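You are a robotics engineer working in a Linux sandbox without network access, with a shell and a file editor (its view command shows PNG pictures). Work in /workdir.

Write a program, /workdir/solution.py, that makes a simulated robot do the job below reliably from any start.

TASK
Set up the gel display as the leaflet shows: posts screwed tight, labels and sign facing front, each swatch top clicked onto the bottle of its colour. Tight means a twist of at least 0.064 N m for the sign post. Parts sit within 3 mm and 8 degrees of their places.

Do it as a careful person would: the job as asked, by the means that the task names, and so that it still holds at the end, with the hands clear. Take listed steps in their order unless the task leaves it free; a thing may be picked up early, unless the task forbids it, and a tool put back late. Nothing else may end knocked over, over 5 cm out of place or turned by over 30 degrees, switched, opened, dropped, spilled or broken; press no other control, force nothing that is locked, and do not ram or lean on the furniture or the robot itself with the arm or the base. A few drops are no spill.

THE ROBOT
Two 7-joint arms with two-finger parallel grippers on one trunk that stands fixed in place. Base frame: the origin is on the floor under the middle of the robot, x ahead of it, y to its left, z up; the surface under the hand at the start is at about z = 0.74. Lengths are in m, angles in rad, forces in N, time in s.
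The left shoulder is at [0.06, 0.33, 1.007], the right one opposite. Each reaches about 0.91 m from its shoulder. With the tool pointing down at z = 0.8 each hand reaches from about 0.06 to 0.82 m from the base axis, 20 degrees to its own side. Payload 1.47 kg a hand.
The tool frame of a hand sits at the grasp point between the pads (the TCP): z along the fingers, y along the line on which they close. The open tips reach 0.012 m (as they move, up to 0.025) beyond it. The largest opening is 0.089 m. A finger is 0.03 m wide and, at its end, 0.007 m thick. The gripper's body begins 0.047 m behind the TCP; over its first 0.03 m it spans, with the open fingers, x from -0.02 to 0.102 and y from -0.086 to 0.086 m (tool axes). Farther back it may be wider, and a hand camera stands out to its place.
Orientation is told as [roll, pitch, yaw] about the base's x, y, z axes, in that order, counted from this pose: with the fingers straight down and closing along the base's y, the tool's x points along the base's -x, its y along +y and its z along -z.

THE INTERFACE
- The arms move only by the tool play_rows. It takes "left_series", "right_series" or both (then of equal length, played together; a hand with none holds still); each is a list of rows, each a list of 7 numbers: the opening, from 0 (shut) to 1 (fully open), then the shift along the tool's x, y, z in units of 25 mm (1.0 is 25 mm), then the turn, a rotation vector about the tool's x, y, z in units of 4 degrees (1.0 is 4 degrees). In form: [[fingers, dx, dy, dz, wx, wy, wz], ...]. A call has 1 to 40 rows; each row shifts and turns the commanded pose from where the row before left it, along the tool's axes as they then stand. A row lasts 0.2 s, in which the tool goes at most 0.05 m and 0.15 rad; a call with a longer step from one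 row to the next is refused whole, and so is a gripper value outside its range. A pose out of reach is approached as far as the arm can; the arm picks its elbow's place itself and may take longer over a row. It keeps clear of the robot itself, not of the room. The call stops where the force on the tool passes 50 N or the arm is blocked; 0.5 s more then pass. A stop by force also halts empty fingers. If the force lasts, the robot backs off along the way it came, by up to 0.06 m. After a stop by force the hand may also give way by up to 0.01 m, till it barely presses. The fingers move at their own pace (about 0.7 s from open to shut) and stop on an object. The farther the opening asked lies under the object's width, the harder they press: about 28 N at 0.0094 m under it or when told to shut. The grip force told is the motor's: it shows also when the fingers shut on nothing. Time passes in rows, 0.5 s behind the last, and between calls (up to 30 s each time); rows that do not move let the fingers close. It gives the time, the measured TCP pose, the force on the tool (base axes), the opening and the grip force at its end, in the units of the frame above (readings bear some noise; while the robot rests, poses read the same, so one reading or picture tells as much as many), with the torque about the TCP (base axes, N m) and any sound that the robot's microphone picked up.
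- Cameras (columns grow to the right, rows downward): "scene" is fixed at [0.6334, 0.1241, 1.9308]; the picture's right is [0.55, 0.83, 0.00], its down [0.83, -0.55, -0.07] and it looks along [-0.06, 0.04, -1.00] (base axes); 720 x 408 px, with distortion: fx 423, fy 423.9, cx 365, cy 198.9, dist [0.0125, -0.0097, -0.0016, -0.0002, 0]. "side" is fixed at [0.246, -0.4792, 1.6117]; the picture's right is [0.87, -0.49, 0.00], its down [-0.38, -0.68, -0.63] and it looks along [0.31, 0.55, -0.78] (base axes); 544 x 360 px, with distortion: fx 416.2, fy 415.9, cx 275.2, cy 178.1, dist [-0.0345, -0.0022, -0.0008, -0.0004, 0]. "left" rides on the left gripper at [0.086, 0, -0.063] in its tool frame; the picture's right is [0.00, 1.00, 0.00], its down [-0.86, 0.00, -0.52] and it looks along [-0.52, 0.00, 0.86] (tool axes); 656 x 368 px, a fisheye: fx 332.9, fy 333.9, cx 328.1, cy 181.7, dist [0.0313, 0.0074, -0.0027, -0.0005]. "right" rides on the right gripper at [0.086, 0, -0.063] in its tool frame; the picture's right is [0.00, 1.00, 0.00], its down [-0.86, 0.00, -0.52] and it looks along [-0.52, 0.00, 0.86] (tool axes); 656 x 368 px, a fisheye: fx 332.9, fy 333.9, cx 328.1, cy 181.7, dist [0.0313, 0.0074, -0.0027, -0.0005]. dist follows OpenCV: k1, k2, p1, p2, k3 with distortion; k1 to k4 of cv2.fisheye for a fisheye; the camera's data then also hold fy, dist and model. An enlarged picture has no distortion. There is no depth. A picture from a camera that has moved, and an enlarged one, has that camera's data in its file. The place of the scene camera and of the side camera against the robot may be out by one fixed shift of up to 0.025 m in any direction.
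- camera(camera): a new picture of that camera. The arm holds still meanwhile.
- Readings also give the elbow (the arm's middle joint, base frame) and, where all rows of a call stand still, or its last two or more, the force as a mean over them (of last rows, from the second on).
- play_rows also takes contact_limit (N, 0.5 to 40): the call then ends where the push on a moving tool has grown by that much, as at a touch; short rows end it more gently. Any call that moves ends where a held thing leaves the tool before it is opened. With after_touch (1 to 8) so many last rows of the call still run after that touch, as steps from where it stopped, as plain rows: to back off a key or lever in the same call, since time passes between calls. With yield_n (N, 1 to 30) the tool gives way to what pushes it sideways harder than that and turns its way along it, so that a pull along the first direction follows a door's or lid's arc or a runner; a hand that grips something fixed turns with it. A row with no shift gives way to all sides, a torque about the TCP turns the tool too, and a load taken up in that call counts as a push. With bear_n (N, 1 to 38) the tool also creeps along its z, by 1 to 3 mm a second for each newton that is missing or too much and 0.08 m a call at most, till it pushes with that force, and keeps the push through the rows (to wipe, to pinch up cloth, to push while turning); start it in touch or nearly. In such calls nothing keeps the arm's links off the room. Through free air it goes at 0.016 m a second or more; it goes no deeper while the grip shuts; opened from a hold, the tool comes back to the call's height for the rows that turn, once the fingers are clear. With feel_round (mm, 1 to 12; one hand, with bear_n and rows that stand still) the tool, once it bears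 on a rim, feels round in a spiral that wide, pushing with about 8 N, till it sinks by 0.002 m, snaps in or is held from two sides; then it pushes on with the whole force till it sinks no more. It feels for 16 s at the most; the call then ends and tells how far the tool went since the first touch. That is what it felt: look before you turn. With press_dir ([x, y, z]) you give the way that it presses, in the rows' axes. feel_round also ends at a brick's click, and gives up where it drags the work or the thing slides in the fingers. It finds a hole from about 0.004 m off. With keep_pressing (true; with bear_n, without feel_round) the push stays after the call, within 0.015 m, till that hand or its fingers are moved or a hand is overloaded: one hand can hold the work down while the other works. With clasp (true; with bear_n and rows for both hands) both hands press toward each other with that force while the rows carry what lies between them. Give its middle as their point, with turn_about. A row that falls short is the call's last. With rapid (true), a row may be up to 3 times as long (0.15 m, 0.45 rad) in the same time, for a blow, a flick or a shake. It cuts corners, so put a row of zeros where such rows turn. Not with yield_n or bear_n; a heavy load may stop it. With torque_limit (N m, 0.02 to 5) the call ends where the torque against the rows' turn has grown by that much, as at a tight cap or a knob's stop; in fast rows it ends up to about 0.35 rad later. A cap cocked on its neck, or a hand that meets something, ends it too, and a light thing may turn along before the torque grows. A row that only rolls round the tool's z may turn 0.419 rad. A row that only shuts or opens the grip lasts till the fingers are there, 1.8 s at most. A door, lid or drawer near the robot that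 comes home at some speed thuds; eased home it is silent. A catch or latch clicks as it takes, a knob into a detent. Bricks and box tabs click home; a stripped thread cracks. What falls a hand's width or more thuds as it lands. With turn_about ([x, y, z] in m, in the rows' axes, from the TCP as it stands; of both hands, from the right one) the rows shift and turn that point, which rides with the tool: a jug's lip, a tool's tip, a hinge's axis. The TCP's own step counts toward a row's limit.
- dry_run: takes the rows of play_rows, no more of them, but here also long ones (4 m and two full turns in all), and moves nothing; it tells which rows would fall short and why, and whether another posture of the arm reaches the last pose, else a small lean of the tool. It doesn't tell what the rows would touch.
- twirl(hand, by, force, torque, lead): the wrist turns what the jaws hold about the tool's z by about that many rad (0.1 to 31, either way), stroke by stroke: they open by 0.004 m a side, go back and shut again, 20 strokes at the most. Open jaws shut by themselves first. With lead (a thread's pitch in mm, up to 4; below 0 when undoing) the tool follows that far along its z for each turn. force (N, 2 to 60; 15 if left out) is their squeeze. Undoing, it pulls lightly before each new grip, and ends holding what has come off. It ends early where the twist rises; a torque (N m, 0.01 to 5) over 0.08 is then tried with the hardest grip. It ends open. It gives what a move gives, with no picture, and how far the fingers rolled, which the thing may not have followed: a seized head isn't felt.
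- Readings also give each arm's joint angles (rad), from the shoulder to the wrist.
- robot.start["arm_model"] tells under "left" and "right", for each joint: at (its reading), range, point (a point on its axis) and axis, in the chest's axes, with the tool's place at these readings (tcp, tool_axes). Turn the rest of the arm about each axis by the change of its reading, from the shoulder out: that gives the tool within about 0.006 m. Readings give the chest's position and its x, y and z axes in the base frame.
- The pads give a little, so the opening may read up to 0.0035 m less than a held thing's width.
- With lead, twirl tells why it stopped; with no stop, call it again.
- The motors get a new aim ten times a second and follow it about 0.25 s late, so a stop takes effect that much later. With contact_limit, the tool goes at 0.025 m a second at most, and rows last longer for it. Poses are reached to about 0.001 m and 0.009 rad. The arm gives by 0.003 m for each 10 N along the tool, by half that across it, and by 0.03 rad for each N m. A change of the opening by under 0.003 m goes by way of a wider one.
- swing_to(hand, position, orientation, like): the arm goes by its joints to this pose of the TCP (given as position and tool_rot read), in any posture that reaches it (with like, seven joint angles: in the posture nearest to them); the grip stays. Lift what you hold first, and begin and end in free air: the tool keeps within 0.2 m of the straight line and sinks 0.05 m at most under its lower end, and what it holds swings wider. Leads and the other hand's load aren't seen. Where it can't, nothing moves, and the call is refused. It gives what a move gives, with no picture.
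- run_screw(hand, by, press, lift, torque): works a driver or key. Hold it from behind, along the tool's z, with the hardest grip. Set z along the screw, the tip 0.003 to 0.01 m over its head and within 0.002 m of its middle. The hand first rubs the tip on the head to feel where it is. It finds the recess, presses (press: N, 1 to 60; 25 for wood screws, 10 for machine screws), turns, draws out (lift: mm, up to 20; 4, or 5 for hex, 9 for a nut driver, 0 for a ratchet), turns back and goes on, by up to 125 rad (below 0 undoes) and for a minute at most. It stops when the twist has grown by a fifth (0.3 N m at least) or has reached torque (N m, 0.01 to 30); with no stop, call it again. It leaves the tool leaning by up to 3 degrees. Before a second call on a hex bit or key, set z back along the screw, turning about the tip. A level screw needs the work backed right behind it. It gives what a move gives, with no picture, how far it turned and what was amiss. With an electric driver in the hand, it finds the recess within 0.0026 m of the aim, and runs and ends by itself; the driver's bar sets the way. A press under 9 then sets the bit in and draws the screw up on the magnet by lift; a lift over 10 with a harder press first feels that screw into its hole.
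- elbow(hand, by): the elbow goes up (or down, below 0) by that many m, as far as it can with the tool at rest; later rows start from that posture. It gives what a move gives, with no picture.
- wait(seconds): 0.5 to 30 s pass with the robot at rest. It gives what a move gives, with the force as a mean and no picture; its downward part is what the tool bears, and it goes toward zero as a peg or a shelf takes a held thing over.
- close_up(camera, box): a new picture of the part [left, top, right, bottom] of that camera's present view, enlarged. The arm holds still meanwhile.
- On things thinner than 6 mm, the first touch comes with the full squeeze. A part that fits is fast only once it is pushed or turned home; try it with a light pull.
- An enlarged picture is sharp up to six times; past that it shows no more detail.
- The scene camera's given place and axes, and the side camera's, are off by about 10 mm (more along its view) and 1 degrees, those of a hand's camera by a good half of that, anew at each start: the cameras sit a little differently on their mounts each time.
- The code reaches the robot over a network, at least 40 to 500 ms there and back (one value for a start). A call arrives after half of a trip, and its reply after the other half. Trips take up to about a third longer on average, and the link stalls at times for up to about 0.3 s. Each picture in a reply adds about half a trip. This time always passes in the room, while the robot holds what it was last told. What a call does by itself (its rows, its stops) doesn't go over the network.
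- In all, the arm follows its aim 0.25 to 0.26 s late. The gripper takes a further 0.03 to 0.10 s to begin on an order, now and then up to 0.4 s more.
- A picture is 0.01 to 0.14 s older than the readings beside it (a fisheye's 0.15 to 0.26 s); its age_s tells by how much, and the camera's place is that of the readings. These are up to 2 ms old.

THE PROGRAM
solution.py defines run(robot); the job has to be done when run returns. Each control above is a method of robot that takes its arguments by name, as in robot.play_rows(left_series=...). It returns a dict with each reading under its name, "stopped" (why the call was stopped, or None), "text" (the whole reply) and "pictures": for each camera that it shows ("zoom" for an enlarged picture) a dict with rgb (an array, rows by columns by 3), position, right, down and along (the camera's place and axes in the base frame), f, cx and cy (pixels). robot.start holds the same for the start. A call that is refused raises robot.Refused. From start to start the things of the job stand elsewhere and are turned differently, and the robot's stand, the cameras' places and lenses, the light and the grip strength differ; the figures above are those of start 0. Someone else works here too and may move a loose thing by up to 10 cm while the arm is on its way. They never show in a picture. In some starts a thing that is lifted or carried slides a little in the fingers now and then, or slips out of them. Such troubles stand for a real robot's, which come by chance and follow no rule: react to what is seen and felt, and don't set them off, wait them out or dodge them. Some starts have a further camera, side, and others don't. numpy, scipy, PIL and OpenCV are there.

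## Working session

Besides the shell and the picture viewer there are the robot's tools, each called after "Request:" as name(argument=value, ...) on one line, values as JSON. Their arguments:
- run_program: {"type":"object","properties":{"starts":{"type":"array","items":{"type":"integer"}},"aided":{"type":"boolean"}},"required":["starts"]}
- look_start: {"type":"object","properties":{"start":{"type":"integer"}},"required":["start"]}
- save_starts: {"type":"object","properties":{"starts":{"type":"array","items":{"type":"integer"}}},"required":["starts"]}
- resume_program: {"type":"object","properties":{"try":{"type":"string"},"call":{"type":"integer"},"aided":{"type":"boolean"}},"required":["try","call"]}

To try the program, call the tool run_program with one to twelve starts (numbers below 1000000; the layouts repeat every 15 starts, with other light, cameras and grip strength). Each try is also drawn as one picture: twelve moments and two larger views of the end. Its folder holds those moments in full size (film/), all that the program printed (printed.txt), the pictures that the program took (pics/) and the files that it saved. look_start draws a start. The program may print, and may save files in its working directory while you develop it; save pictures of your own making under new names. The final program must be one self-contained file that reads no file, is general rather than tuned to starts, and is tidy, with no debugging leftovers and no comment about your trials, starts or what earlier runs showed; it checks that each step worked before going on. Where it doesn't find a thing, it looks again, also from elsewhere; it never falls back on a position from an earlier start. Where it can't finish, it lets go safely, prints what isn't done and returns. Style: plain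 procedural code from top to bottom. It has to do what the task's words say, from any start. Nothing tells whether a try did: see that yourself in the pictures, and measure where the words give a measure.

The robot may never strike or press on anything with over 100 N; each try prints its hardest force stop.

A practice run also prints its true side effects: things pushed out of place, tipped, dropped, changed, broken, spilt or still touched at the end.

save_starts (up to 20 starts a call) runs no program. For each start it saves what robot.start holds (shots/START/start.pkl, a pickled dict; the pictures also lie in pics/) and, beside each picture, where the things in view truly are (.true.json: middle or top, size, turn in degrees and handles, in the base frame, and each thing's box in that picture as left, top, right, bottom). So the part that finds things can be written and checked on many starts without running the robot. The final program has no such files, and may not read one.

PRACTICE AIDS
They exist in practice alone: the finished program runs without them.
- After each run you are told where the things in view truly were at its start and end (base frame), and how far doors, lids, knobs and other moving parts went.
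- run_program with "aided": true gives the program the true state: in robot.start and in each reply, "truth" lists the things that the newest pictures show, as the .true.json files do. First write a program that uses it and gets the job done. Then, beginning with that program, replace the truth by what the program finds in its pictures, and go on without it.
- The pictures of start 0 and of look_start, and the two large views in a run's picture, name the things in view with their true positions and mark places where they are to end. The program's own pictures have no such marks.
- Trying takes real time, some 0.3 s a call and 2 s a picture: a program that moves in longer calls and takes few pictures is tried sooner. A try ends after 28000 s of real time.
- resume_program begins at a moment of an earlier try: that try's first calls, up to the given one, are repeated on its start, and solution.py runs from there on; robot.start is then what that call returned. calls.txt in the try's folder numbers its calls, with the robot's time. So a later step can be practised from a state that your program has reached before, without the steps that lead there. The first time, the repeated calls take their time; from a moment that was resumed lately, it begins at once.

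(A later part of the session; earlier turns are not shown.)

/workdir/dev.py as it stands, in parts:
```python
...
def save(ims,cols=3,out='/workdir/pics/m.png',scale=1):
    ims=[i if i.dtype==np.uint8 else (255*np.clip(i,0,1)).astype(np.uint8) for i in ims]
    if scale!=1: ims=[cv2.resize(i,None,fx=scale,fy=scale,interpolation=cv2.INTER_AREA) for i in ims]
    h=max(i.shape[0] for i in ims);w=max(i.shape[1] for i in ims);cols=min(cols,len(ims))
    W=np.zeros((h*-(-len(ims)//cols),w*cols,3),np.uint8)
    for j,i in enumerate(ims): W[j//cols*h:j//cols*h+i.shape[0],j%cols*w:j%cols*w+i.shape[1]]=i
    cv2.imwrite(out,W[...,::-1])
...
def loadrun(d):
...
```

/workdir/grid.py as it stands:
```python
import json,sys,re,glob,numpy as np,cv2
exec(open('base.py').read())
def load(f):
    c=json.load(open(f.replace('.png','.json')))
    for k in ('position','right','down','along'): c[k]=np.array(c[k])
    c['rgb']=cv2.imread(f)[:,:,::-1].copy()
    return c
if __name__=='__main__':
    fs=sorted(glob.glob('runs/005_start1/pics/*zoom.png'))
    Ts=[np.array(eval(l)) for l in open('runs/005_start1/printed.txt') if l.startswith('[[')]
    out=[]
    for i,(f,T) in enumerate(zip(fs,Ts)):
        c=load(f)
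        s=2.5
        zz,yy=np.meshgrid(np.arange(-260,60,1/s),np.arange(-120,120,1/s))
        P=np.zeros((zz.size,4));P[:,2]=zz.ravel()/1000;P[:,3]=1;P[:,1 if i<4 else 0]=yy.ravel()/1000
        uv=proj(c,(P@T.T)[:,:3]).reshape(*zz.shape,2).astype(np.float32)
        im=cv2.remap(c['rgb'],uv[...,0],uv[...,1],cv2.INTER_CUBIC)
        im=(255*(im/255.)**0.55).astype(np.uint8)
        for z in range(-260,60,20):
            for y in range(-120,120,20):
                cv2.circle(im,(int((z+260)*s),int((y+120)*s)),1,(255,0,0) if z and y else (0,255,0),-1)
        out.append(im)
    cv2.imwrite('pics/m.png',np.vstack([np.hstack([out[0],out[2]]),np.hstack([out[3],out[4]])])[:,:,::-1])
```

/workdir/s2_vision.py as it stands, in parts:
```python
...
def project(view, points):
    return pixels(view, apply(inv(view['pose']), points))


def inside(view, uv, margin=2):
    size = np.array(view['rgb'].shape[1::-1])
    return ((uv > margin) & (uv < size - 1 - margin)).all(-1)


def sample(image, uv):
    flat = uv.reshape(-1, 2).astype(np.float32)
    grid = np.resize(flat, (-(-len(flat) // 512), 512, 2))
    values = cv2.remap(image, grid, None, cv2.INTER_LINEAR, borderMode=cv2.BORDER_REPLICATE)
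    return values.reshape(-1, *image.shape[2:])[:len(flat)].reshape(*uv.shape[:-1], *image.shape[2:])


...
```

```bash
cd /workdir; cat s2_vision.py; cat s3_motion.py
```

```text
# ---------------------------------------------------------------- measuring in pictures


def camera_pose(picture):
    U, _, V = np.linalg.svd(np.c_[picture['right'], picture['down'], picture['along']])
    T = pose(picture['position'])
    T[:3, :3] = U @ V
    return T


def pixels(view, points):
    """Where points, given in the camera's frame, lie in an enlarged picture."""
    return points[..., :2] / np.maximum(points[..., 2:], 0.005) * view['f'] + view['centre']


def project(view, points):
    return pixels(view, apply(inv(view['pose']), points))


def inside(view, uv, margin=2):
    size = np.array(view['rgb'].shape[1::-1])
    return ((uv > margin) & (uv < size - 1 - margin)).all(-1)


def sample(image, uv):
    flat = uv.reshape(-1, 2).astype(np.float32)
    grid = np.resize(flat, (-(-len(flat) // 512), 512, 2))
    values = cv2.remap(image, grid, None, cv2.INTER_LINEAR, borderMode=cv2.BORDER_REPLICATE)
    return values.reshape(-1, *image.shape[2:])[:len(flat)].reshape(*uv.shape[:-1], *image.shape[2:])


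def hidden(eye, points, solids, grow=0.0):
    """Which points lie behind or in one of the solids."""
    out = np.zeros(len(points), bool)
    rays = points - eye
    ways = unit(rays)
    for body in solids:
        middle = body['middle'] - eye
        near = middle @ middle - (ways @ middle) ** 2 < (body['radius'] + max(grow, 0)) ** 2
        if near.any():
            height = body['planes'][:, :3] @ eye + body['planes'][:, 3] - grow
            rate = rays[near] @ body['planes'][:, :3].T + 1e-12
            enter = np.where(rate < 0, -height / rate, 0).max(1)
            leave = np.where(rate > 0, -height / rate, 1).min(1)
            out[near] |= np.maximum(enter, 0) < np.minimum(leave, 1)
    return out


def edges(shape, view, T, screens):
    """Points along the visible edges of a shape whose pose in the camera's frame is T.

    Gives the points in the shape's frame, the outward normals in the picture and the cues.
    """
    loops = []
    for body in shape['solids']:
        corners = body['corners']
        if body['cue'] and apply(T, corners)[:, 2].min() > 0.005:
            order = cv2.convexHull(pixels(view, apply(T, corners)).astype(np.float32), returnPoints=False)
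            loops.append((corners[order[:, 0]], body['cue']))
    for flat in shape['marks']:
        seen = apply(T, flat['outline'])
        if unit(seen.mean(0)) @ T[:3, :3] @ flat['normal'] < -0.15 and seen[:, 2].min() > 0.005:
            loops.append((flat['outline'], flat['cue']))
    points, normals, cues = [np.zeros((0, 3))], [np.zeros((0, 2))], []
    for loop, cue in loops:
        loop = np.vstack([loop, loop[:1]])
        uv = pixels(view, apply(T, loop))
        side = np.diff(uv, axis=0)
        way = np.r_[0, np.cumsum(norm(side))]
        at = np.linspace(0, way[-1], int(np.clip(way[-1] / 5, 8, 400)), endpoint=False) + 0.5
        sense = np.sign((uv[:-1, 0] * side[:, 1] - uv[:-1, 1] * side[:, 0]).sum())
        along = side[np.searchsorted(way, at).clip(1, len(side)) - 1]
        points.append(np.stack([np.interp(at, way, c) for c in loop.T], 1))
        normals.append(unit(along[:, ::-1] + 1e-9) * [sense, -sense])
        cues += [cue] * len(at)
    points, normals, cues = np.vstack(points), np.vstack(normals), np.array(cues)
    seen = apply(T, points)
    keep = inside(view, pixels(view, seen), 4)
    keep &= ~hidden(inv(T)[:3, 3], points, shape['solids'], -0.3 * MM)
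    keep &= ~hidden(view['pose'][:3, 3], apply(view['pose'], seen), screens, 0.3 * MM)
    return points[keep], normals[keep], cues[keep]


def edge_strengths(view, uv, normals, cues, step):
    """For each edge point, how strong an edge lies at each of 33 steps along its normal."""
    image = cv2.GaussianBlur(view['rgb'], (0, 0), max(0.7, 0.6 * step))
    across = np.arange(-17, 18)[None, :, None] * step * normals[:, None]
    along = normals[:, None, ::-1] * [1, -1]
    colour = np.mean([sample(image, uv[:, None] + across + k * along) for k in (-1.7, 0, 1.7)], 0)
    drop = colour[:, :-2] - colour[:, 2:]
    chroma = colour.max(2) - colour.min(2)
    light = colour.min(2)
    kinds = {'any': norm(drop) / 1.7, 'colour': chroma[:, :-2] - chroma[:, 2:],
             'light': light[:, :-2] - light[:, 2:], 'dark': -drop.min(2)}
    strength = np.select([(cues == cue)[:, None] for cue in kinds], list(kinds.values()))
    return np.maximum(strength, 0) / (colour[:, 1:-1].max(2) + 0.08) / min(step, 1.5)


def align(shape, views, place, spread, reach, screens=()):
    """Finds the numbers p that lay a shape's edges on those of the pictures.

    place(p, view) is the shape's pose in that view's camera frame, spread is how far each
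    number may lie from zero, and reach is how far the edges are looked for at first.
    Gives p and the share of the visible edges that were found.
    """
    spread = np.array(spread, float)
    p, steps, share = np.zeros(len(spread)), np.arange(-16, 17), 0.0
    for width in list(np.geomspace(reach, 0.8 * MM, 2 + int(np.log2(reach / MM)))) + [0.8 * MM]:
        slopes, strengths = [], []
        for view in views:
            T = place(p, view)
            points, normals, cues = edges(shape, view, T, list(screens) + view['screens'])
            if len(points) < 12:
                continue
            uv = pixels(view, apply(T, points))
            step = max(0.4, width * view['f'] / np.median(apply(T, points)[:, 2]) / 12)
            moves = [pixels(view, apply(place(p + d, view), points)) - uv for d in np.eye(len(p)) * 1e-5]
            slopes.append(np.stack([(move * normals).sum(1) for move in moves], 1) / 1e-5 / step)
            strengths.append(edge_strengths(view, uv, normals, cues, step))
        if not slopes:
            return p, 0.0
        slope, strength = np.vstack(slopes), np.vstack(strengths) ** 2
        change = np.zeros(len(p))
        for blur in np.geomspace(8, 2.5, 10):
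            weight = strength * np.exp(-0.5 * ((steps - (slope @ change)[:, None]) / blur) ** 2)
            total = weight.sum(1) + 1e-12
            trust = total / (total + 0.02) / blur ** 2
            stiffness = slope.T @ (slope * trust[:, None]) + np.diag(spread ** -2)
            change = np.linalg.solve(stiffness, slope.T @ (trust * (weight @ steps) / total) - p / spread ** 2)
        p = p + change
        close = np.abs(steps - (slope @ change)[:, None]) < 5
        share = np.mean((strength * close).max(1) > np.maximum(0.04 ** 2, 0.3 * strength.max(1)))
    return p, share


def refine(kind, views, T, spread, reach, screens=()):
    """Refines a part's pose. The spread is that of its shifts and turns along its own axes."""
    free = np.flatnonzero(spread)
    middle = pose(SHAPES[kind]['solids'][0]['middle'])

    def moved(p):
        return T @ middle @ pose(*np.bincount(free, p, 6).reshape(2, 3)) @ inv(middle)

    p, share = align(SHAPES[kind], views, lambda p, view: inv(view['pose']) @ moved(p),
                     np.array(spread)[free], reach, screens)
    return moved(p), share

# ---------------------------------------------------------------- the robot

HANDS = ('left', 'right')
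SIDE = {'left': 1, 'right': -1}
SHOULDER = {hand: np.array([0.06, 0.33 * SIDE[hand], 1.007]) for hand in HANDS}
DOWN = np.diag([-1.0, 1.0, -1.0])
MOUNT = pose((0.086, 0, -0.063), (0, -0.542, 0)) @ pose(turn=(0, 0, np.pi / 2))
FULL_OPENING = 0.0885
FULL_STRETCH = 0.632
FULL_ROLL = 2.7

ARMS = {}     # hand: its pose, opening, camera error and load
PARTS = {}    # name: kind and pose of each part that stands somewhere
FIXED = {}    # name: solids of what else is on the table


class Setback(Exception):
    """A step did not go as it should."""


@functools.cache
def gripper(width):
    """The solids of a hand in its tool frame, for an opening in whole mm; the first two are its camera."""
    half = width / 2
    tip = np.interp(width, (22, 44, 66, 89), (25, 23, 19, 12))
    apex_y, apex_z = np.interp(width, (0, 22, 89), (52, 62, 86)), np.interp(width, (0, 22, 89), (-40, -45, -70))
    solids = [block(None, (72, 111), (-15, 15), (-102, -56)), block(None, (30, 95), (-15, 15), (-135, -95)),
              solid(None, oblong(25, 52, -45), oblong(38, 52, -152)), rod(None, 46, -300, -152),
              block(None, (-58, -25), (-20, 20), (-122, -78))]
    for s in (-1, 1):
        link = ((half, tip - 43), (half + 18, tip - 38), (apex_y, apex_z), (apex_y - 5, apex_z - 15), (30, -100))
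        solids += [block(None, (-15.5, 15.5), (s * half, s * (half + 7)), (tip - 43, tip)),
                   block(None, (-9, 9), (s * half, s * (half + 14)), (tip - 55, tip - 10)),
                   solid(None, np.array([(x, s * y, z) for x in (-9, 9) for y, z in link]) * MM)]
    return solids


def hand_solids(T, width, load=None):
    solids = placed(gripper(int(round(width / MM))), T)
    return solids + placed(SHAPES[load['kind']]['solids'], T @ load['grip']) if load else solids


def surroundings(*but):
    """The solids of all that stands on the table, but for the named things."""
    solids = [body for name, bodies in FIXED.items() if name not in but for body in bodies]
    for name, part in PARTS.items():
        if name not in but:
            solids += placed(SHAPES[part['kind']]['solids'], part['pose'])
    return solids


def obstacles(hand, *but):
    other = ARMS[other_hand(hand)]
    return surroundings(*but) + hand_solids(other['pose'], other['width'], other['load'])


def other_hand(hand):
    return HANDS[hand == 'left']


def lowest(solids):
    return min(body['corners'][:, 2].min() for body in solids)


def outward(hand, position, axis):
    """The way across the tool's axis that leads from the shoulder, and how far the arm is stretched."""
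    wrist = position - 0.247 * axis - SHOULDER[hand]
    across = wrist - (wrist @ axis) * axis
    return unit(across), np.hypot(norm(across) - 0.076, wrist @ axis)


def roll_of(hand, T):
    """The last joint's angle, as the turn of the tool's x away from the outward way."""
    way = outward(hand, T[:3, 3], T[:3, 2])[0]
    return np.arctan2(-way @ T[:3, 1], way @ T[:3, 0])


def tool_pose(hand, position, axis, roll):
    axis = unit(np.array(axis, float))
    way = outward(hand, np.array(position, float), axis)[0]
    T = pose(position)
    T[:3, :3] = np.c_[way, np.cross(axis, way), axis]
    return T @ pose(turn=(0, 0, roll))


def reachable(hand, T):
    wrist = T[:3, 3] - 0.247 * T[:3, 2]
    return (outward(hand, T[:3, 3], T[:3, 2])[1] < FULL_STRETCH and abs(roll_of(hand, T)) < FULL_ROLL
            and wrist[0] > 0.18 and norm((wrist - SHOULDER[hand])[:2]) > 0.24 and abs(wrist[1]) < 0.72)


def note(reply):
    for hand in HANDS:
        T = pose(reply[hand + '_position'])
        T[:3, :3] = Rotation.from_euler('xyz', reply[hand + '_tool_rot']).as_matrix() @ DOWN
        ARMS[hand].update(pose=T, width=reply[hand + '_width'], joints=reply[hand + '_joint angles'])
    return reply


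def rows_between(A, B, step, turn=0.13):
    """Rows of play_rows, without the opening, that lead straight from one pose to another."""
    spin, shift = turn_of(inv(A) @ B), B[:3, 3] - A[:3, 3]
    count = max(1, int(np.ceil(max(norm(shift) / step, norm(spin) / turn))))
    return [np.r_[shift @ (A @ pose(turn=spin * k / count))[:3, :3] / 0.025, spin / np.radians(4)] / count
            for k in range(count)]


def still(count):
    return [np.zeros(6)] * count


def play(robot, hand, rows, **options):
    rows = [[ARMS[hand]['opening'], *map(float, row)] for row in rows]
    for first in range(0, len(rows), 40):
        reply = note(robot.play_rows(**{hand + '_series': rows[first:first + 40]}, **options))
        if reply['stopped']:
            break
    return reply


def move(robot, hand, rows):
    """Plays rows through free air."""
    reply = play(robot, hand, rows + still(2))
    if reply['stopped']:
        raise Setback(f"the {hand} hand was stopped: {reply['stopped']}")
    return reply


def line(robot, hand, goal, step=0.015):
    return move(robot, hand, rows_between(ARMS[hand]['pose'], goal, step, 0.07))


def open_to(robot, hand, width):
    ARMS[hand]['opening'] = float(min(1.0, width / FULL_OPENING))
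    return play(robot, hand, still(3))


def leg(hand, A, B):
    """Poses from A to B that stay within reach and don't wind up the last joint."""
    ends = [np.r_[T[:3, 3], T[:3, 2], roll_of(hand, T)] for T in (A, B)]
    change = ends[1] - ends[0]
    sweep = abs(change[6]) + norm(change[3:6]) + 3 * norm(change[:2])
    poses = []
    for k in np.linspace(0, 1, 2 + int(max(norm(change[:3]) / 0.03, sweep / 0.13))):
        position, axis, roll = np.split(ends[0] + k * change, (3, 6))
        while outward(hand, position, unit(axis))[1] > FULL_STRETCH + 0.003:
            position = position + 0.003 * unit((SHOULDER[hand] - position) * (1, 1, 0))
        poses.append(tool_pose(hand, position, axis, roll[0]))
    return poses


def route(hand, goal):
    """The lowest way up, across and down to the goal on which hand and load keep clear."""
    arm = ARMS[hand]
    start, around = arm['pose'], obstacles(hand)

    def clear(poses, margin, floor):
        for T in poses:
            solids = hand_solids(T, arm['width'], arm['load'])
            if lowest(solids) < floor or gap(solids, around, margin) < margin:
                return False
        return True

    slack = min(2 * MM, gap(hand_solids(start, arm['width'], arm['load']), around) - MM)
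    floor = TABLE_Z + (0.085 if norm((goal - start)[:2, 3]) > 0.03 else 0.01)
    for height in np.arange(max(start[2, 3], goal[2, 3]), 1.25, 0.02):
        up, down = (shifted(T, UP * (height - T[2, 3])) for T in (start, goal))
        rise, cross, sink = leg(hand, start, up), leg(hand, up, down), leg(hand, down, goal)
        if clear(cross, 0.015, floor) and clear(rise[1:], slack, TABLE_Z) and clear(sink[:-1], 2 * MM, TABLE_Z):
            return rise, cross, sink
    raise Setback(f'no free way for the {hand} hand')


def travel(robot, hand, goal):
    """Takes the hand to a pose in free air, over whatever stands between."""
    rows, here = [], ARMS[hand]['pose']
    for poses, step in zip(route(hand, goal), (0.02, 0.04, 0.02)):
        for T in poses:
            if norm(T - here).max() > 1e-6:
                rows += rows_between(here, T, step, 0.145)
                here = T
        rows += still(1 if rows else 0)
    return move(robot, hand, rows)


def swing(robot, hand, goal):
    """Takes the empty hand by its joints to a pose, with the elbow up and the wrist unwound."""
    way = goal[:3, 3] - 0.247 * goal[:3, 2] - SHOULDER[hand]
    like = [-SIDE[hand] * np.arctan2(way[1], way[0]), -0.2, 0, 1.9, 0, 1.4, -SIDE[hand] * roll_of(hand, goal)]
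    angles = Rotation.from_matrix(goal[:3, :3] @ DOWN).as_euler('xyz')
    note(robot.swing_to(hand=hand, position=goal[:3, 3].tolist(), orientation=angles.tolist(), like=list(map(float, like))))


def rest_pose(hand):
    return tool_pose(hand, (0.23, 0.56 * SIDE[hand], 1.02), -UP, 0.0)


def rest(robot, hand):
    """Takes the hand out of the way of the work and of the scene camera."""
    if norm(ARMS[hand]['pose'] - rest_pose(hand)).max() > 0.02:
        travel(robot, hand, rest_pose(hand))


# ---------------------------------------------------------------- taking pictures


def raw_pixels(lens, points):
    """Where points, given in a camera's frame, lie in its plain picture."""
    K = np.array([[lens['f'], 0, lens['cx']], [0, lens.get('fy', lens['f']), lens['cy']], [0, 0, 1.0]])
    points = np.maximum(points, (-9, -9, 0.005))[:, None]
    model = cv2.fisheye if lens.get('model') == 'fisheye' else cv2
    return model.projectPoints(points, np.zeros(3), np.zeros(3), K, np.array(lens.get('dist', np.zeros(5)), float))[0][:, 0]


def close_up(robot, camera, box):
    picture = robot.close_up(camera=camera, box=[int(v) for v in box])['pictures']['zoom']
    return {'rgb': picture['rgb'].astype(np.float32) / 255, 'f': picture['f'], 'screens': [],
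            'centre': np.array([picture['cx'], picture['cy']]), 'given': camera_pose(picture)}


def look(robot, hand, points, border=0.01):
    """An enlarged picture of these points by a hand's camera, from where the hand is."""
    arm, lens = ARMS[hand], robot.start['pictures'][hand]
    seen = apply(inv(arm['pose'] @ MOUNT @ arm['error']), points)
    uv, size = raw_pixels(lens, seen), np.array(lens['rgb'].shape[1::-1])
    half = np.maximum(np.ptp(uv, axis=0) / 2 + border * lens['f'] / norm(seen).min(), 55)
    half = np.minimum(half, (0.36 * size[0], size[1] / 2))
    middle = np.clip((uv.min(0) + uv.max(0)) / 2, half, size - half)
    view = close_up(robot, hand, np.r_[middle - half, middle + half])
    arm['pose'] = view['given'] @ inv(MOUNT)
    view['pose'] = view['given'] @ arm['error']
    view['screens'] = hand_solids(arm['pose'], arm['width'])[2:]
    return view


def viewpoint(hand, points, distance, slant, bearing=None, roll=None, but=()):
    """A tool pose from which the hand's camera sees the points.

    It wants the camera at this distance and slant from the upright, and where given at this
    bearing from the points and with this roll of the last joint, and settles for the nearest.
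    """
    arm, target = ARMS[hand], (points.min(0) + points.max(0)) / 2
    away = unit((target - SHOULDER[hand]) * (1, 1, 0))
    rolls = np.linspace(-2.6, 2.6, 21)
    options = list(itertools.product((0, 0.25, 0.5, 0.75), rolls))
    turns = np.array([tool_pose(hand, target, np.sin(tilt) * away - np.cos(tilt) * UP, r) for tilt, r in options])
    tilts, rolled = np.array(options).T
    own_cost = 2 * tilts + (0.12 * abs(rolled - roll_of(hand, arm['pose'])) if roll is None else 1.5 * abs(rolled - roll))
    candidates = []
    for b, more, far in itertools.product(np.arange(24) * np.pi / 12, (0, 0.25), (1, 1.4)):
        b += bearing or 0
        ray = np.array([np.sin(slant + more) * np.cos(b), np.sin(slant + more) * np.sin(b), np.cos(slant + more)])
        eye = target + far * distance * ray
        seen = -ray @ (turns @ MOUNT)[:, :3, :3]
        cost = own_cost + 2 * np.arccos(seen[:, 2]) + 3 * more + 2 * (far - 1)
        cost += 0 if bearing is None else 2 * abs(wrap(b - bearing))
        fits = (abs(seen[:, 0]) < 0.7 * seen[:, 2]) & (abs(seen[:, 1]) < 0.4 * seen[:, 2])
        candidates += [(cost[k], k, eye) for k in np.flatnonzero(fits)]
    around, screens, best = obstacles(hand), surroundings(*but), (0, None)
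    for _, k, eye in sorted(candidates, key=lambda c: c[0]):
        T = shifted(turns[k], eye - (turns[k] @ MOUNT)[:3, 3])
        if not reachable(hand, T):
            continue
        solids = hand_solids(T, arm['width'])
        if lowest(solids) < TABLE_Z + 0.04 or gap(solids, around) < 0.02:
            continue
        seen = apply(inv(T @ MOUNT), points)
        framed = (abs(seen[:, :2]) < seen[:, 2:] * (1.1, 0.56)).all(1)
        share = np.mean(framed & ~hidden(eye, points, solids[2:] + screens))
        if share > 0.85:
            return T
        if share > best[0] + 0.05:
            best = (share, T)
    if best[1] is None:
        raise Setback(f'no place to look from for the {hand} hand')
    return best[1]
```

```bash
cd /workdir; cat dbg.py x1.py dev.py mock.py build.sh; cat t10.py
```

```text
# ======== development hooks (not part of the final program)
import pickle as _pk, time as _time
np.set_printoptions(precision=3, suppress=True, linewidth=170)
LOG = []; TAG = ['']; TRUTH = {}
def _truth(reply):
    seen = {}
    for t in reply.get('truth') or []:
        k = seen[t['name']] = seen.get(t['name'], -1) + 1
        TRUTH[t['name'] + (str(k) if t['name'] == 'sign post' else '')] = t
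def truth_pose(name):
    t = TRUTH[name]
    return standing(t['centre'][0], t['centre'][1], np.radians(t['yaw']), t['foot_top_z'][0])
class _Spy:
    def __init__(self, robot): self._r = robot; self.start = robot.start; self.Refused = robot.Refused; _truth(robot.start); self.n = 0
    def __getattr__(self, name):
        f = getattr(self._r, name)
        def call(**kw):
            self.n += 1
            r = f(**kw); _truth(r)
            if name == 'close_up':
                fr = __import__('sys')._getframe(1); chain = []
                while fr and fr.f_code.co_name != 'run' and len(chain) < 6: chain.append(fr.f_code.co_name); fr = fr.f_back
                LOG.append(dict(n=self.n, camera=kw['camera'], tag=TAG[0], chain=chain, truth=dict(TRUTH), seen=r.get('truth'),
                                arms={h: dict(a) for h, a in ARMS.items()}, parts={k: dict(v) for k, v in PARTS.items()}, fixed=dict(FIXED)))
            return r
        return call
_run = run
def run(robot):
    t0 = _time.process_time()
    try: _run(_Spy(robot))
    finally:
        _pk.dump(LOG, open('log.pkl', 'wb')); print('cpu', round(_time.process_time() - t0))

def corners_of(name):
    p = PARTS[name]; lo, hi = (f(np.vstack([b['corners'] for b in SHAPES[p['kind']]['solids']]), 0) for f in (np.min, np.max))
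    return apply(p['pose'], list(itertools.product(*zip(lo, hi + 0.022 * UP * (p['kind'] == 'top')))))
def visit(robot, hand, name, *a, **k):
    TAG[0] = name
    try:
        T = viewpoint(hand, corners_of(name), *a, but=[name], **k); travel(robot, hand, T)
    except Setback as e:
        print(name, e); return
    q = np.array(ARMS[hand]['joints'])
    look(robot, hand, corners_of(name))
    A = ARMS[hand]['pose']
    print(hand[0], name[:12], T[:3, 3], 'tilt %.2f roll %.2f r %.3f' % (lean_of(T), roll_of(hand, T), outward(hand, T[:3, 3], T[:3, 2])[1]), 'err', np.round((A - T)[:3, 3] * 1000, 1), 'q', q[[2, 4, 5, 6]])
def run(robot):
    for hand in HANDS: ARMS[hand] = dict(opening=1.0, error=np.eye(4), load=None)
    note(robot.start)
    for n, t in TRUTH.items():
        PARTS[n] = dict(kind='post' if 'post' in n else n.split()[-1], pose=truth_pose(n))
    FIXED['leaflet'] = [solid(None, np.array([[x, y, z] for x, z in ((0.85, 0.74), (0.97, 1.05), (1.1, 0.74)) for y in (-0.3, 0.4)]))]
    for hand in HANDS: swing(robot, hand, rest_pose(hand)); print(ARMS[hand]['joints'])
    TAG[0] = 'scene'
    for i in range(3):
        for j in range(2): close_up(robot, 'scene', [i * 232, j * 192, i * 232 + 256, j * 192 + 216])
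    for hand in HANDS:
        for roll, d, s in ((-2.2, 0.25, 0.55), (-1.1, 0.32, 0.85), (0, 0.25, 0.3), (1.1, 0.22, 0.85), (2.2, 0.3, 0.55)):
            visit(robot, hand, 'display plinth', d, s, roll=roll)
        if hand == 'left':
            for n in ('red', 'blue', 'pink'):
                for b in (2.0, -1.5): visit(robot, hand, n + ' gel bottle', 0.17, 0.65, b)
            for b in (2.0, -2.0): visit(robot, hand, 'display riser', 0.25, 0.6, b)
        else:
            for n in ('red', 'yellow'):
                for b in (2.0, 0.5, -1.5): visit(robot, hand, n + ' swatch top', 0.16, 0.85, b)
            for b in (2.5, -2.5): visit(robot, hand, 'display sign', 0.27, 0.8, b)
            visit(robot, hand, 'sign post0', 0.25, 0.9, 3)
        r = note(robot.elbow(hand=hand, by=0.3)); print('elbow', ARMS[hand]['joints'], r['stopped'])
        rest(robot, hand); print(ARMS[hand]['joints'])
import json,glob,pickle,time,sys,os
for _f in ('s1_geom.py','s2_vision.py'): exec(open('/workdir/'+_f).read())
np.set_printoptions(precision=3, suppress=True, linewidth=170)
def loadv(f,E=np.eye(4)):
    c=json.load(open(f.replace('.png','.json')))
    rgb=cv2.imread(f)[:,:,::-1].astype(np.float32)/255
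    T=camera_pose(c)
    return dict(rgb=rgb,f=c['f'],centre=np.array([c['cx'],c['cy']]),pose=T@E,given=T,screens=[],file=f)
def overlay(view,items,scale=1,gamma=0.7,screens=()):
    im=(255*np.clip(view['rgb'],0,1)**gamma).astype(np.uint8)
    im=cv2.resize(im,None,fx=scale,fy=scale,interpolation=cv2.INTER_CUBIC)
    for kind,T in items:
        Tc=inv(view['pose'])@T
        pts,n,c=edges(SHAPES[kind] if isinstance(kind,str) else kind,view,Tc,list(screens)+view['screens'])
        for u,v in (pixels(view,apply(Tc,pts))+0.5)*scale-0.5:
            cv2.circle(im,(int(round(u*16)),int(round(v*16))),12,(0,255,0),-1,cv2.LINE_AA,4)
    return im
def save(ims,cols=3,out='/workdir/pics/m.png',scale=1):
    ims=[i if i.dtype==np.uint8 else (255*np.clip(i,0,1)).astype(np.uint8) for i in ims]
    if scale!=1: ims=[cv2.resize(i,None,fx=scale,fy=scale,interpolation=cv2.INTER_AREA) for i in ims]
    h=max(i.shape[0] for i in ims);w=max(i.shape[1] for i in ims);cols=min(cols,len(ims))
    W=np.zeros((h*-(-len(ims)//cols),w*cols,3),np.uint8)
    for j,i in enumerate(ims): W[j//cols*h:j//cols*h+i.shape[0],j%cols*w:j%cols*w+i.shape[1]]=i
    cv2.imwrite(out,W[...,::-1])
for _f in ('s3_motion.py',): exec(open('/workdir/'+_f).read())
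def loadrun(d):
    L=pickle.load(open(d+'/log.pkl','rb'));fs=sorted(glob.glob(d+'/pics/*zoom.png'),key=lambda f:int(os.path.basename(f).split('_')[0]))
    assert len(L)==len(fs),(len(L),len(fs))
    V=[]
    for l,f in zip(L,fs):
        v=loadv(f);v.update(l)
        if l['camera'] in HANDS:
            a=l['arms'][l['camera']];v['tool']=v['given']@inv(MOUNT);v['pose']=v['given']@a['error']
            v['screens']=hand_solids(v['tool'],a['width'])[2:]
        V.append(v)
    return V
def tpose(t): return standing(t['centre'][0], t['centre'][1], np.radians(t['yaw']), t['foot_top_z'][0])
def devcal(V,hand,T0,screens=()):
    W=[v for v in V if v['camera']==hand and v['tag']=='display plinth']
    def place(p,v): return inv(v['given']@pose(p[:3],p[3:6]))@T0@standing(p[6],p[7],p[8],0)
    p,s=align(SHAPES['plinth'],W,place,[.006,.006,.012]+[.012]*3+[.02,.02,.1],0.02,screens)
    E=pose(p[:3],p[3:6])
    for v in V:
        if v['camera']==hand: v['pose']=v['given']@E
    return p,s,T0@standing(p[6],p[7],p[8],0),W
def calibrated(r):
    V=loadrun(r);T0=tpose(V[0]['truth']['display plinth']);P={}
    for h in HANDS: P[h]=devcal(V,h,T0)[2]
    return V,P
def element_fit(el,items,spread,reach=0.002,others=()):
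    """items: (view, pose); fits shift(3, mm) and growth of half size (3, mm) of one solid or mark"""
    pts=el.get('corners',el.get('outline'));mid=(pts.max(0)+pts.min(0))/2;half=np.maximum(np.ptp(pts,axis=0)/2,1e-3)
    shape={'solids':[el] if 'corners' in el else [],'marks':[] if 'corners' in el else [el]}
    W=[dict(v,T=T,screens=v['screens']+placed(list(others) if 'corners' in el else [],T)) for v,T in items]
    def place(p,v):
        A=np.diag(np.r_[1+p[3:]/half,1]);return inv(v['pose'])@v['T']@pose(mid+p[:3])@A@pose(-mid)
    p,s=align(shape,W,place,np.array(spread)*MM+1e-7,reach)
    return np.round((mid+p[:3])*1000,2),np.round((half+p[3:])*1000,2),round(s,2)
def shot(i,zoom=1.9):
    c=pickle.load(open(f'/workdir/shots/{i}/start.pkl','rb'))['pictures']['scene']
    H,W=c['rgb'].shape[:2];f=c['f']*zoom;ce=np.array([c['cx'],c['cy']])*zoom
    u,v=np.meshgrid(np.arange(int(W*zoom)),np.arange(int(H*zoom)))
    uv=raw_pixels(c,np.c_[((u-ce[0])/f).ravel(),((v-ce[1])/f).ravel(),np.ones(u.size)]).reshape(*u.shape,2).astype('f4')
    rgb=cv2.remap(c['rgb'],uv,None,cv2.INTER_CUBIC).astype('f4')/255
    th=json.load(open(f'/workdir/shots/{i}/pics/000_scene.true.json'))['things']
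    return dict(rgb=rgb,f=f,centre=ce,pose=camera_pose(c),given=camera_pose(c),screens=[],things=th,zoom=zoom)
"""Kinematic stand-in for the robot (no physics, blank pictures) to try the planners offline."""
import pickle,json,sys,time,numpy as np,importlib
from scipy.spatial.transform import Rotation as R
import solution as S
class Robot:
    class Refused(Exception): pass
    def __init__(s,i):
        s.start=pickle.load(open(f'/workdir/shots/{i}/start.pkl','rb'));s.start['truth']=json.load(open(f'/workdir/shots/{i}/pics/000_scene.true.json'))['things']
        s.T={};s.w={};s.rows=0
        for h in S.HANDS:
            s.T[h]=S.pose(s.start[h+'_position']);s.T[h][:3,:3]=S.DOWN;s.w[h]=0.0885
    def reply(s):
        r={'stopped':None,'text':'','t':s.rows*.2}
        for h in S.HANDS:
            r[h+'_position']=s.T[h][:3,3].copy();r[h+'_tool_rot']=R.from_matrix(s.T[h][:3,:3]@S.DOWN).as_euler('xyz');r[h+'_width']=s.w[h];r[h+'_joint angles']=[0]*7
        return r
    def play_rows(s,**k):
        for h in S.HANDS:
            for row in k.get(h+'_series',[]):
                d=np.array(row[1:4])*.025;w=np.array(row[4:])*np.radians(4)
                assert np.linalg.norm(d)<.05 and np.linalg.norm(w)<.15,row
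                s.T[h]=s.T[h]@S.pose(d,w);s.w[h]=row[0]*.0885;s.rows+=1
        return s.reply()
    def swing_to(s,hand,position,orientation,like):
        s.T[hand]=S.pose(position);s.T[hand][:3,:3]=R.from_euler('xyz',orientation).as_matrix()@S.DOWN;return s.reply()
    def elbow(s,**k): return s.reply()
    def close_up(s,camera,box):
        C=s.T[camera]@S.MOUNT if camera in s.T else np.eye(4)
        return {'pictures':{'zoom':dict(rgb=np.zeros((9,9,3),np.uint8),f=500,cx=4,cy=4,position=C[:3,3],right=C[:3,0],down=C[:3,1],along=C[:3,2])}}
if __name__=='__main__':
    import os;os.chdir('/tmp')
    for i in map(int,sys.argv[1:]): r=Robot(i);S.run(r);print('rows',r.rows)
#!/bin/bash
cd /workdir; cat s1_geom.py s2_vision.py s3_motion.py "$@" > solution.py; python3 -m pyflakes solution.py 2>/dev/null; python3 -c "import solution"
from dev import *
out={}
for i in range(35):
    v=shot(i)
    X,Y=np.meshgrid(np.arange(.35,.8,.01),np.arange(-.4,.5,.01));tab=sample(v['rgb'],project(v,np.c_[X.ravel(),Y.ravel(),np.full(X.size,.74)]));g=np.median(tab,0)
    out.setdefault('table',[]).append(g)
    for t in v['things']:
        b=(np.array(t['box'])*1.9).astype(int);px=(v['rgb'][b[1]:b[3],b[0]:b[2]]/g).reshape(-1,3)
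        ch=np.ptp(px,axis=1)
        if 'plinth' in t['name']: c=np.percentile(px,85,axis=0)
        else: c=np.median(px[ch>=np.percentile(ch,80 if 'display' not in t['name'] else 90)],0)
        out.setdefault(t['name'],[]).append(c)
for k,c in out.items():
    c=np.array(c,'f4');h=cv2.cvtColor(c[None],cv2.COLOR_RGB2HSV)[0];hu=h[:,0];hu=np.where((hu>300)&(np.median(np.cos(np.radians(hu)))>0.8),hu-360,hu)
    print(k[:18].ljust(18),np.median(c,0).round(2),'hue',np.percentile(hu,[3,50,97]).round(),'sat',np.percentile(h[:,1],[3,50,97]).round(2),'val',np.percentile(h[:,2],[3,50,97]).round(2))
```

```bash
cd /workdir; sed -i "s/    for t in v\['things'\]:/    for t in v['things']:\n        if 'box' not in t: continue/" t10.py; python3 t10.py; python3 - <<'E'
import json
t=json.load(open('shots/3/pics/000_scene.true.json'));print(t.keys())
for x in t['things'][:4]:print(x)
E
```

```text
table              [0.4  0.4  0.39] hue [ 16. 159. 331.] sat [0.01 0.04 0.11] val [0.34 0.41 0.51]
display plinth     [1.7  1.66 1.58] hue [32. 40. 48.] sat [0.03 0.07 0.08] val [1.51 1.7  1.84]
display sign       [0.64 0.53 0.4 ] hue [-26.  31.  36.] sat [0.26 0.37 0.5 ] val [0.48 0.64 0.86]
display riser      [1.5  1.22 1.15] hue [10. 13. 14.] sat [0.21 0.23 0.25] val [1.36 1.5  1.74]
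red gel bottle     [0.96 0.33 0.34] hue [-3. -2.  0.] sat [0.61 0.65 0.71] val [0.75 0.96 1.12]
orange gel bottle  [1.45 0.77 0.42] hue [17. 20. 22.] sat [0.6  0.71 0.74] val [1.11 1.45 1.78]
yellow gel bottle  [1.54 1.33 0.54] hue [46. 47. 49.] sat [0.55 0.65 0.69] val [1.21 1.54 1.71]
green gel bottle   [0.53 0.89 0.47] hue [109. 112. 115.] sat [0.4  0.47 0.52] val [0.7  0.89 1.09]
teal gel bottle    [0.37 0.77 0.79] hue [181. 183. 185.] sat [0.44 0.56 0.64] val [0.65 0.79 0.97]
blue gel bottle    [0.36 0.47 0.9 ] hue [226. 228. 229.] sat [0.47 0.59 0.65] val [0.73 0.9  1.07]
purple gel bottle  [0.67 0.43 0.86] hue [270. 274. 277.] sat [0.45 0.49 0.53] val [0.66 0.86 1.03]
pink gel bottle    [1.37 0.84 1.02] hue [-23. -21. -18.] sat [0.33 0.38 0.41] val [0.97 1.37 1.67]
sign post          [0.67 0.55 0.34] hue [36. 39. 42.] sat [0.41 0.49 0.56] val [0.59 0.67 0.88]
red swatch top     [1.01 0.19 0.23] hue [-4. -2. -0.] sat [0.73 0.82 0.89] val [0.86 1.01 1.22]
orange swatch top  [1.34 0.62 0.23] hue [19. 20. 22.] sat [0.77 0.83 0.91] val [1.16 1.34 1.56]
yellow swatch top  [1.47 1.22 0.31] hue [46. 47. 48.] sat [0.72 0.79 0.83] val [1.31 1.47 1.65]
dict_keys(['time_s', 'things'])
{'name': 'display plinth', 'centre': [0.598, -0.017, 0.757], 'size': [0.28, 0.152, 0.034], 'yaw': -22.0, 'tilt': 0, 'foot_top_z': [0.74, 0.774], 'box': [318, 160, 422, 233]}
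{'name': 'display sign', 'centre': [0.784, -0.295, 0.777], 'size': [0.256, 0.014, 0.055], 'yaw': -86.0, 'tilt': 0, 'foot_top_z': [0.75, 0.805], 'box': [229, 121, 294, 193]}
{'name': 'display riser', 'centre': [0.869, 0.248, 0.761], 'size': [0.25, 0.048, 0.042], 'yaw': 15.0, 'tilt': 0, 'foot_top_z': [0.74, 0.782], 'box': [315, 285, 383, 369]}
{'name': 'red gel bottle', 'centre': [0.671, 0.324, 0.776], 'size': [0.03, 0.03, 0.072], 'yaw': -94.0, 'tilt': 0, 'foot_top_z': [0.74, 0.812], 'box': [413, 298, 427, 313]}
```

View /workdir/start0/pics/000_side.png

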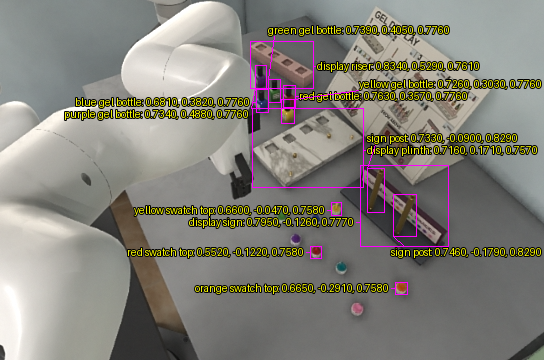

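```bash
cd /workdir; cat maps.py; cat > t11.py <<'E'
from dev import *
ims=[]
for i in (0,1,8,13):
    V=loadrun(f'runs/015_start{i}')
    X,Y=np.meshgrid(np.arange(1.15,.15,-.0015),np.arange(.75,-.6,-.0015),indexing='ij')
    P=np.stack([X,Y,np.full(X.shape,.75)],-1);im=np.zeros((*X.shape,3),'f4')
    for v in V[:6]:
        uv=project(v,P);ok=inside(v,uv);im[ok]=sample(v['rgb'],uv)[ok]
    ims.append(im**.8)
save(ims,2)
E
python3 t11.py
```

```text
from grid import *
out=[]
for i in range(15):
    c=pickle.load(open(f'shots/{i}/start.pkl','rb'))['pictures']['scene']
    s=330
    Y,X=np.meshgrid(0.75-np.arange(int(1.45*s))/s,1.25-np.arange(int(1.15*s))/s)
    uv=proj(c,np.c_[X.ravel(),Y.ravel(),np.full(X.size,0.74)]).reshape(*X.shape,2).astype('f4')
    im=cv2.remap(c['rgb'],uv[...,0],uv[...,1],cv2.INTER_LINEAR);im=(255*(im/255.)**0.7).astype('u1')
    for y in (0.33,-0.33): cv2.circle(im,(int((0.75-y)*s),int((1.25-0.06)*s)),int(0.7*s),(255,255,0),1)
    for x in np.arange(0.2,1.2,0.1):
        for y in np.arange(-0.6,0.7,0.1): cv2.circle(im,(int((0.75-y)*s),int((1.25-x)*s)),1,(255,0,0) if abs(x-0.5)>0.01 and abs(y)>0.01 else (0,255,0),-1)
    cv2.putText(im,str(i),(5,20),0,0.7,(255,255,0),2)
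    out.append(im)
out.append(out[0]*0)
cv2.imwrite('pics/m.png',np.vstack([np.hstack(out[k:k+4]) for k in range(0,16,4)])[...,::-1])
```

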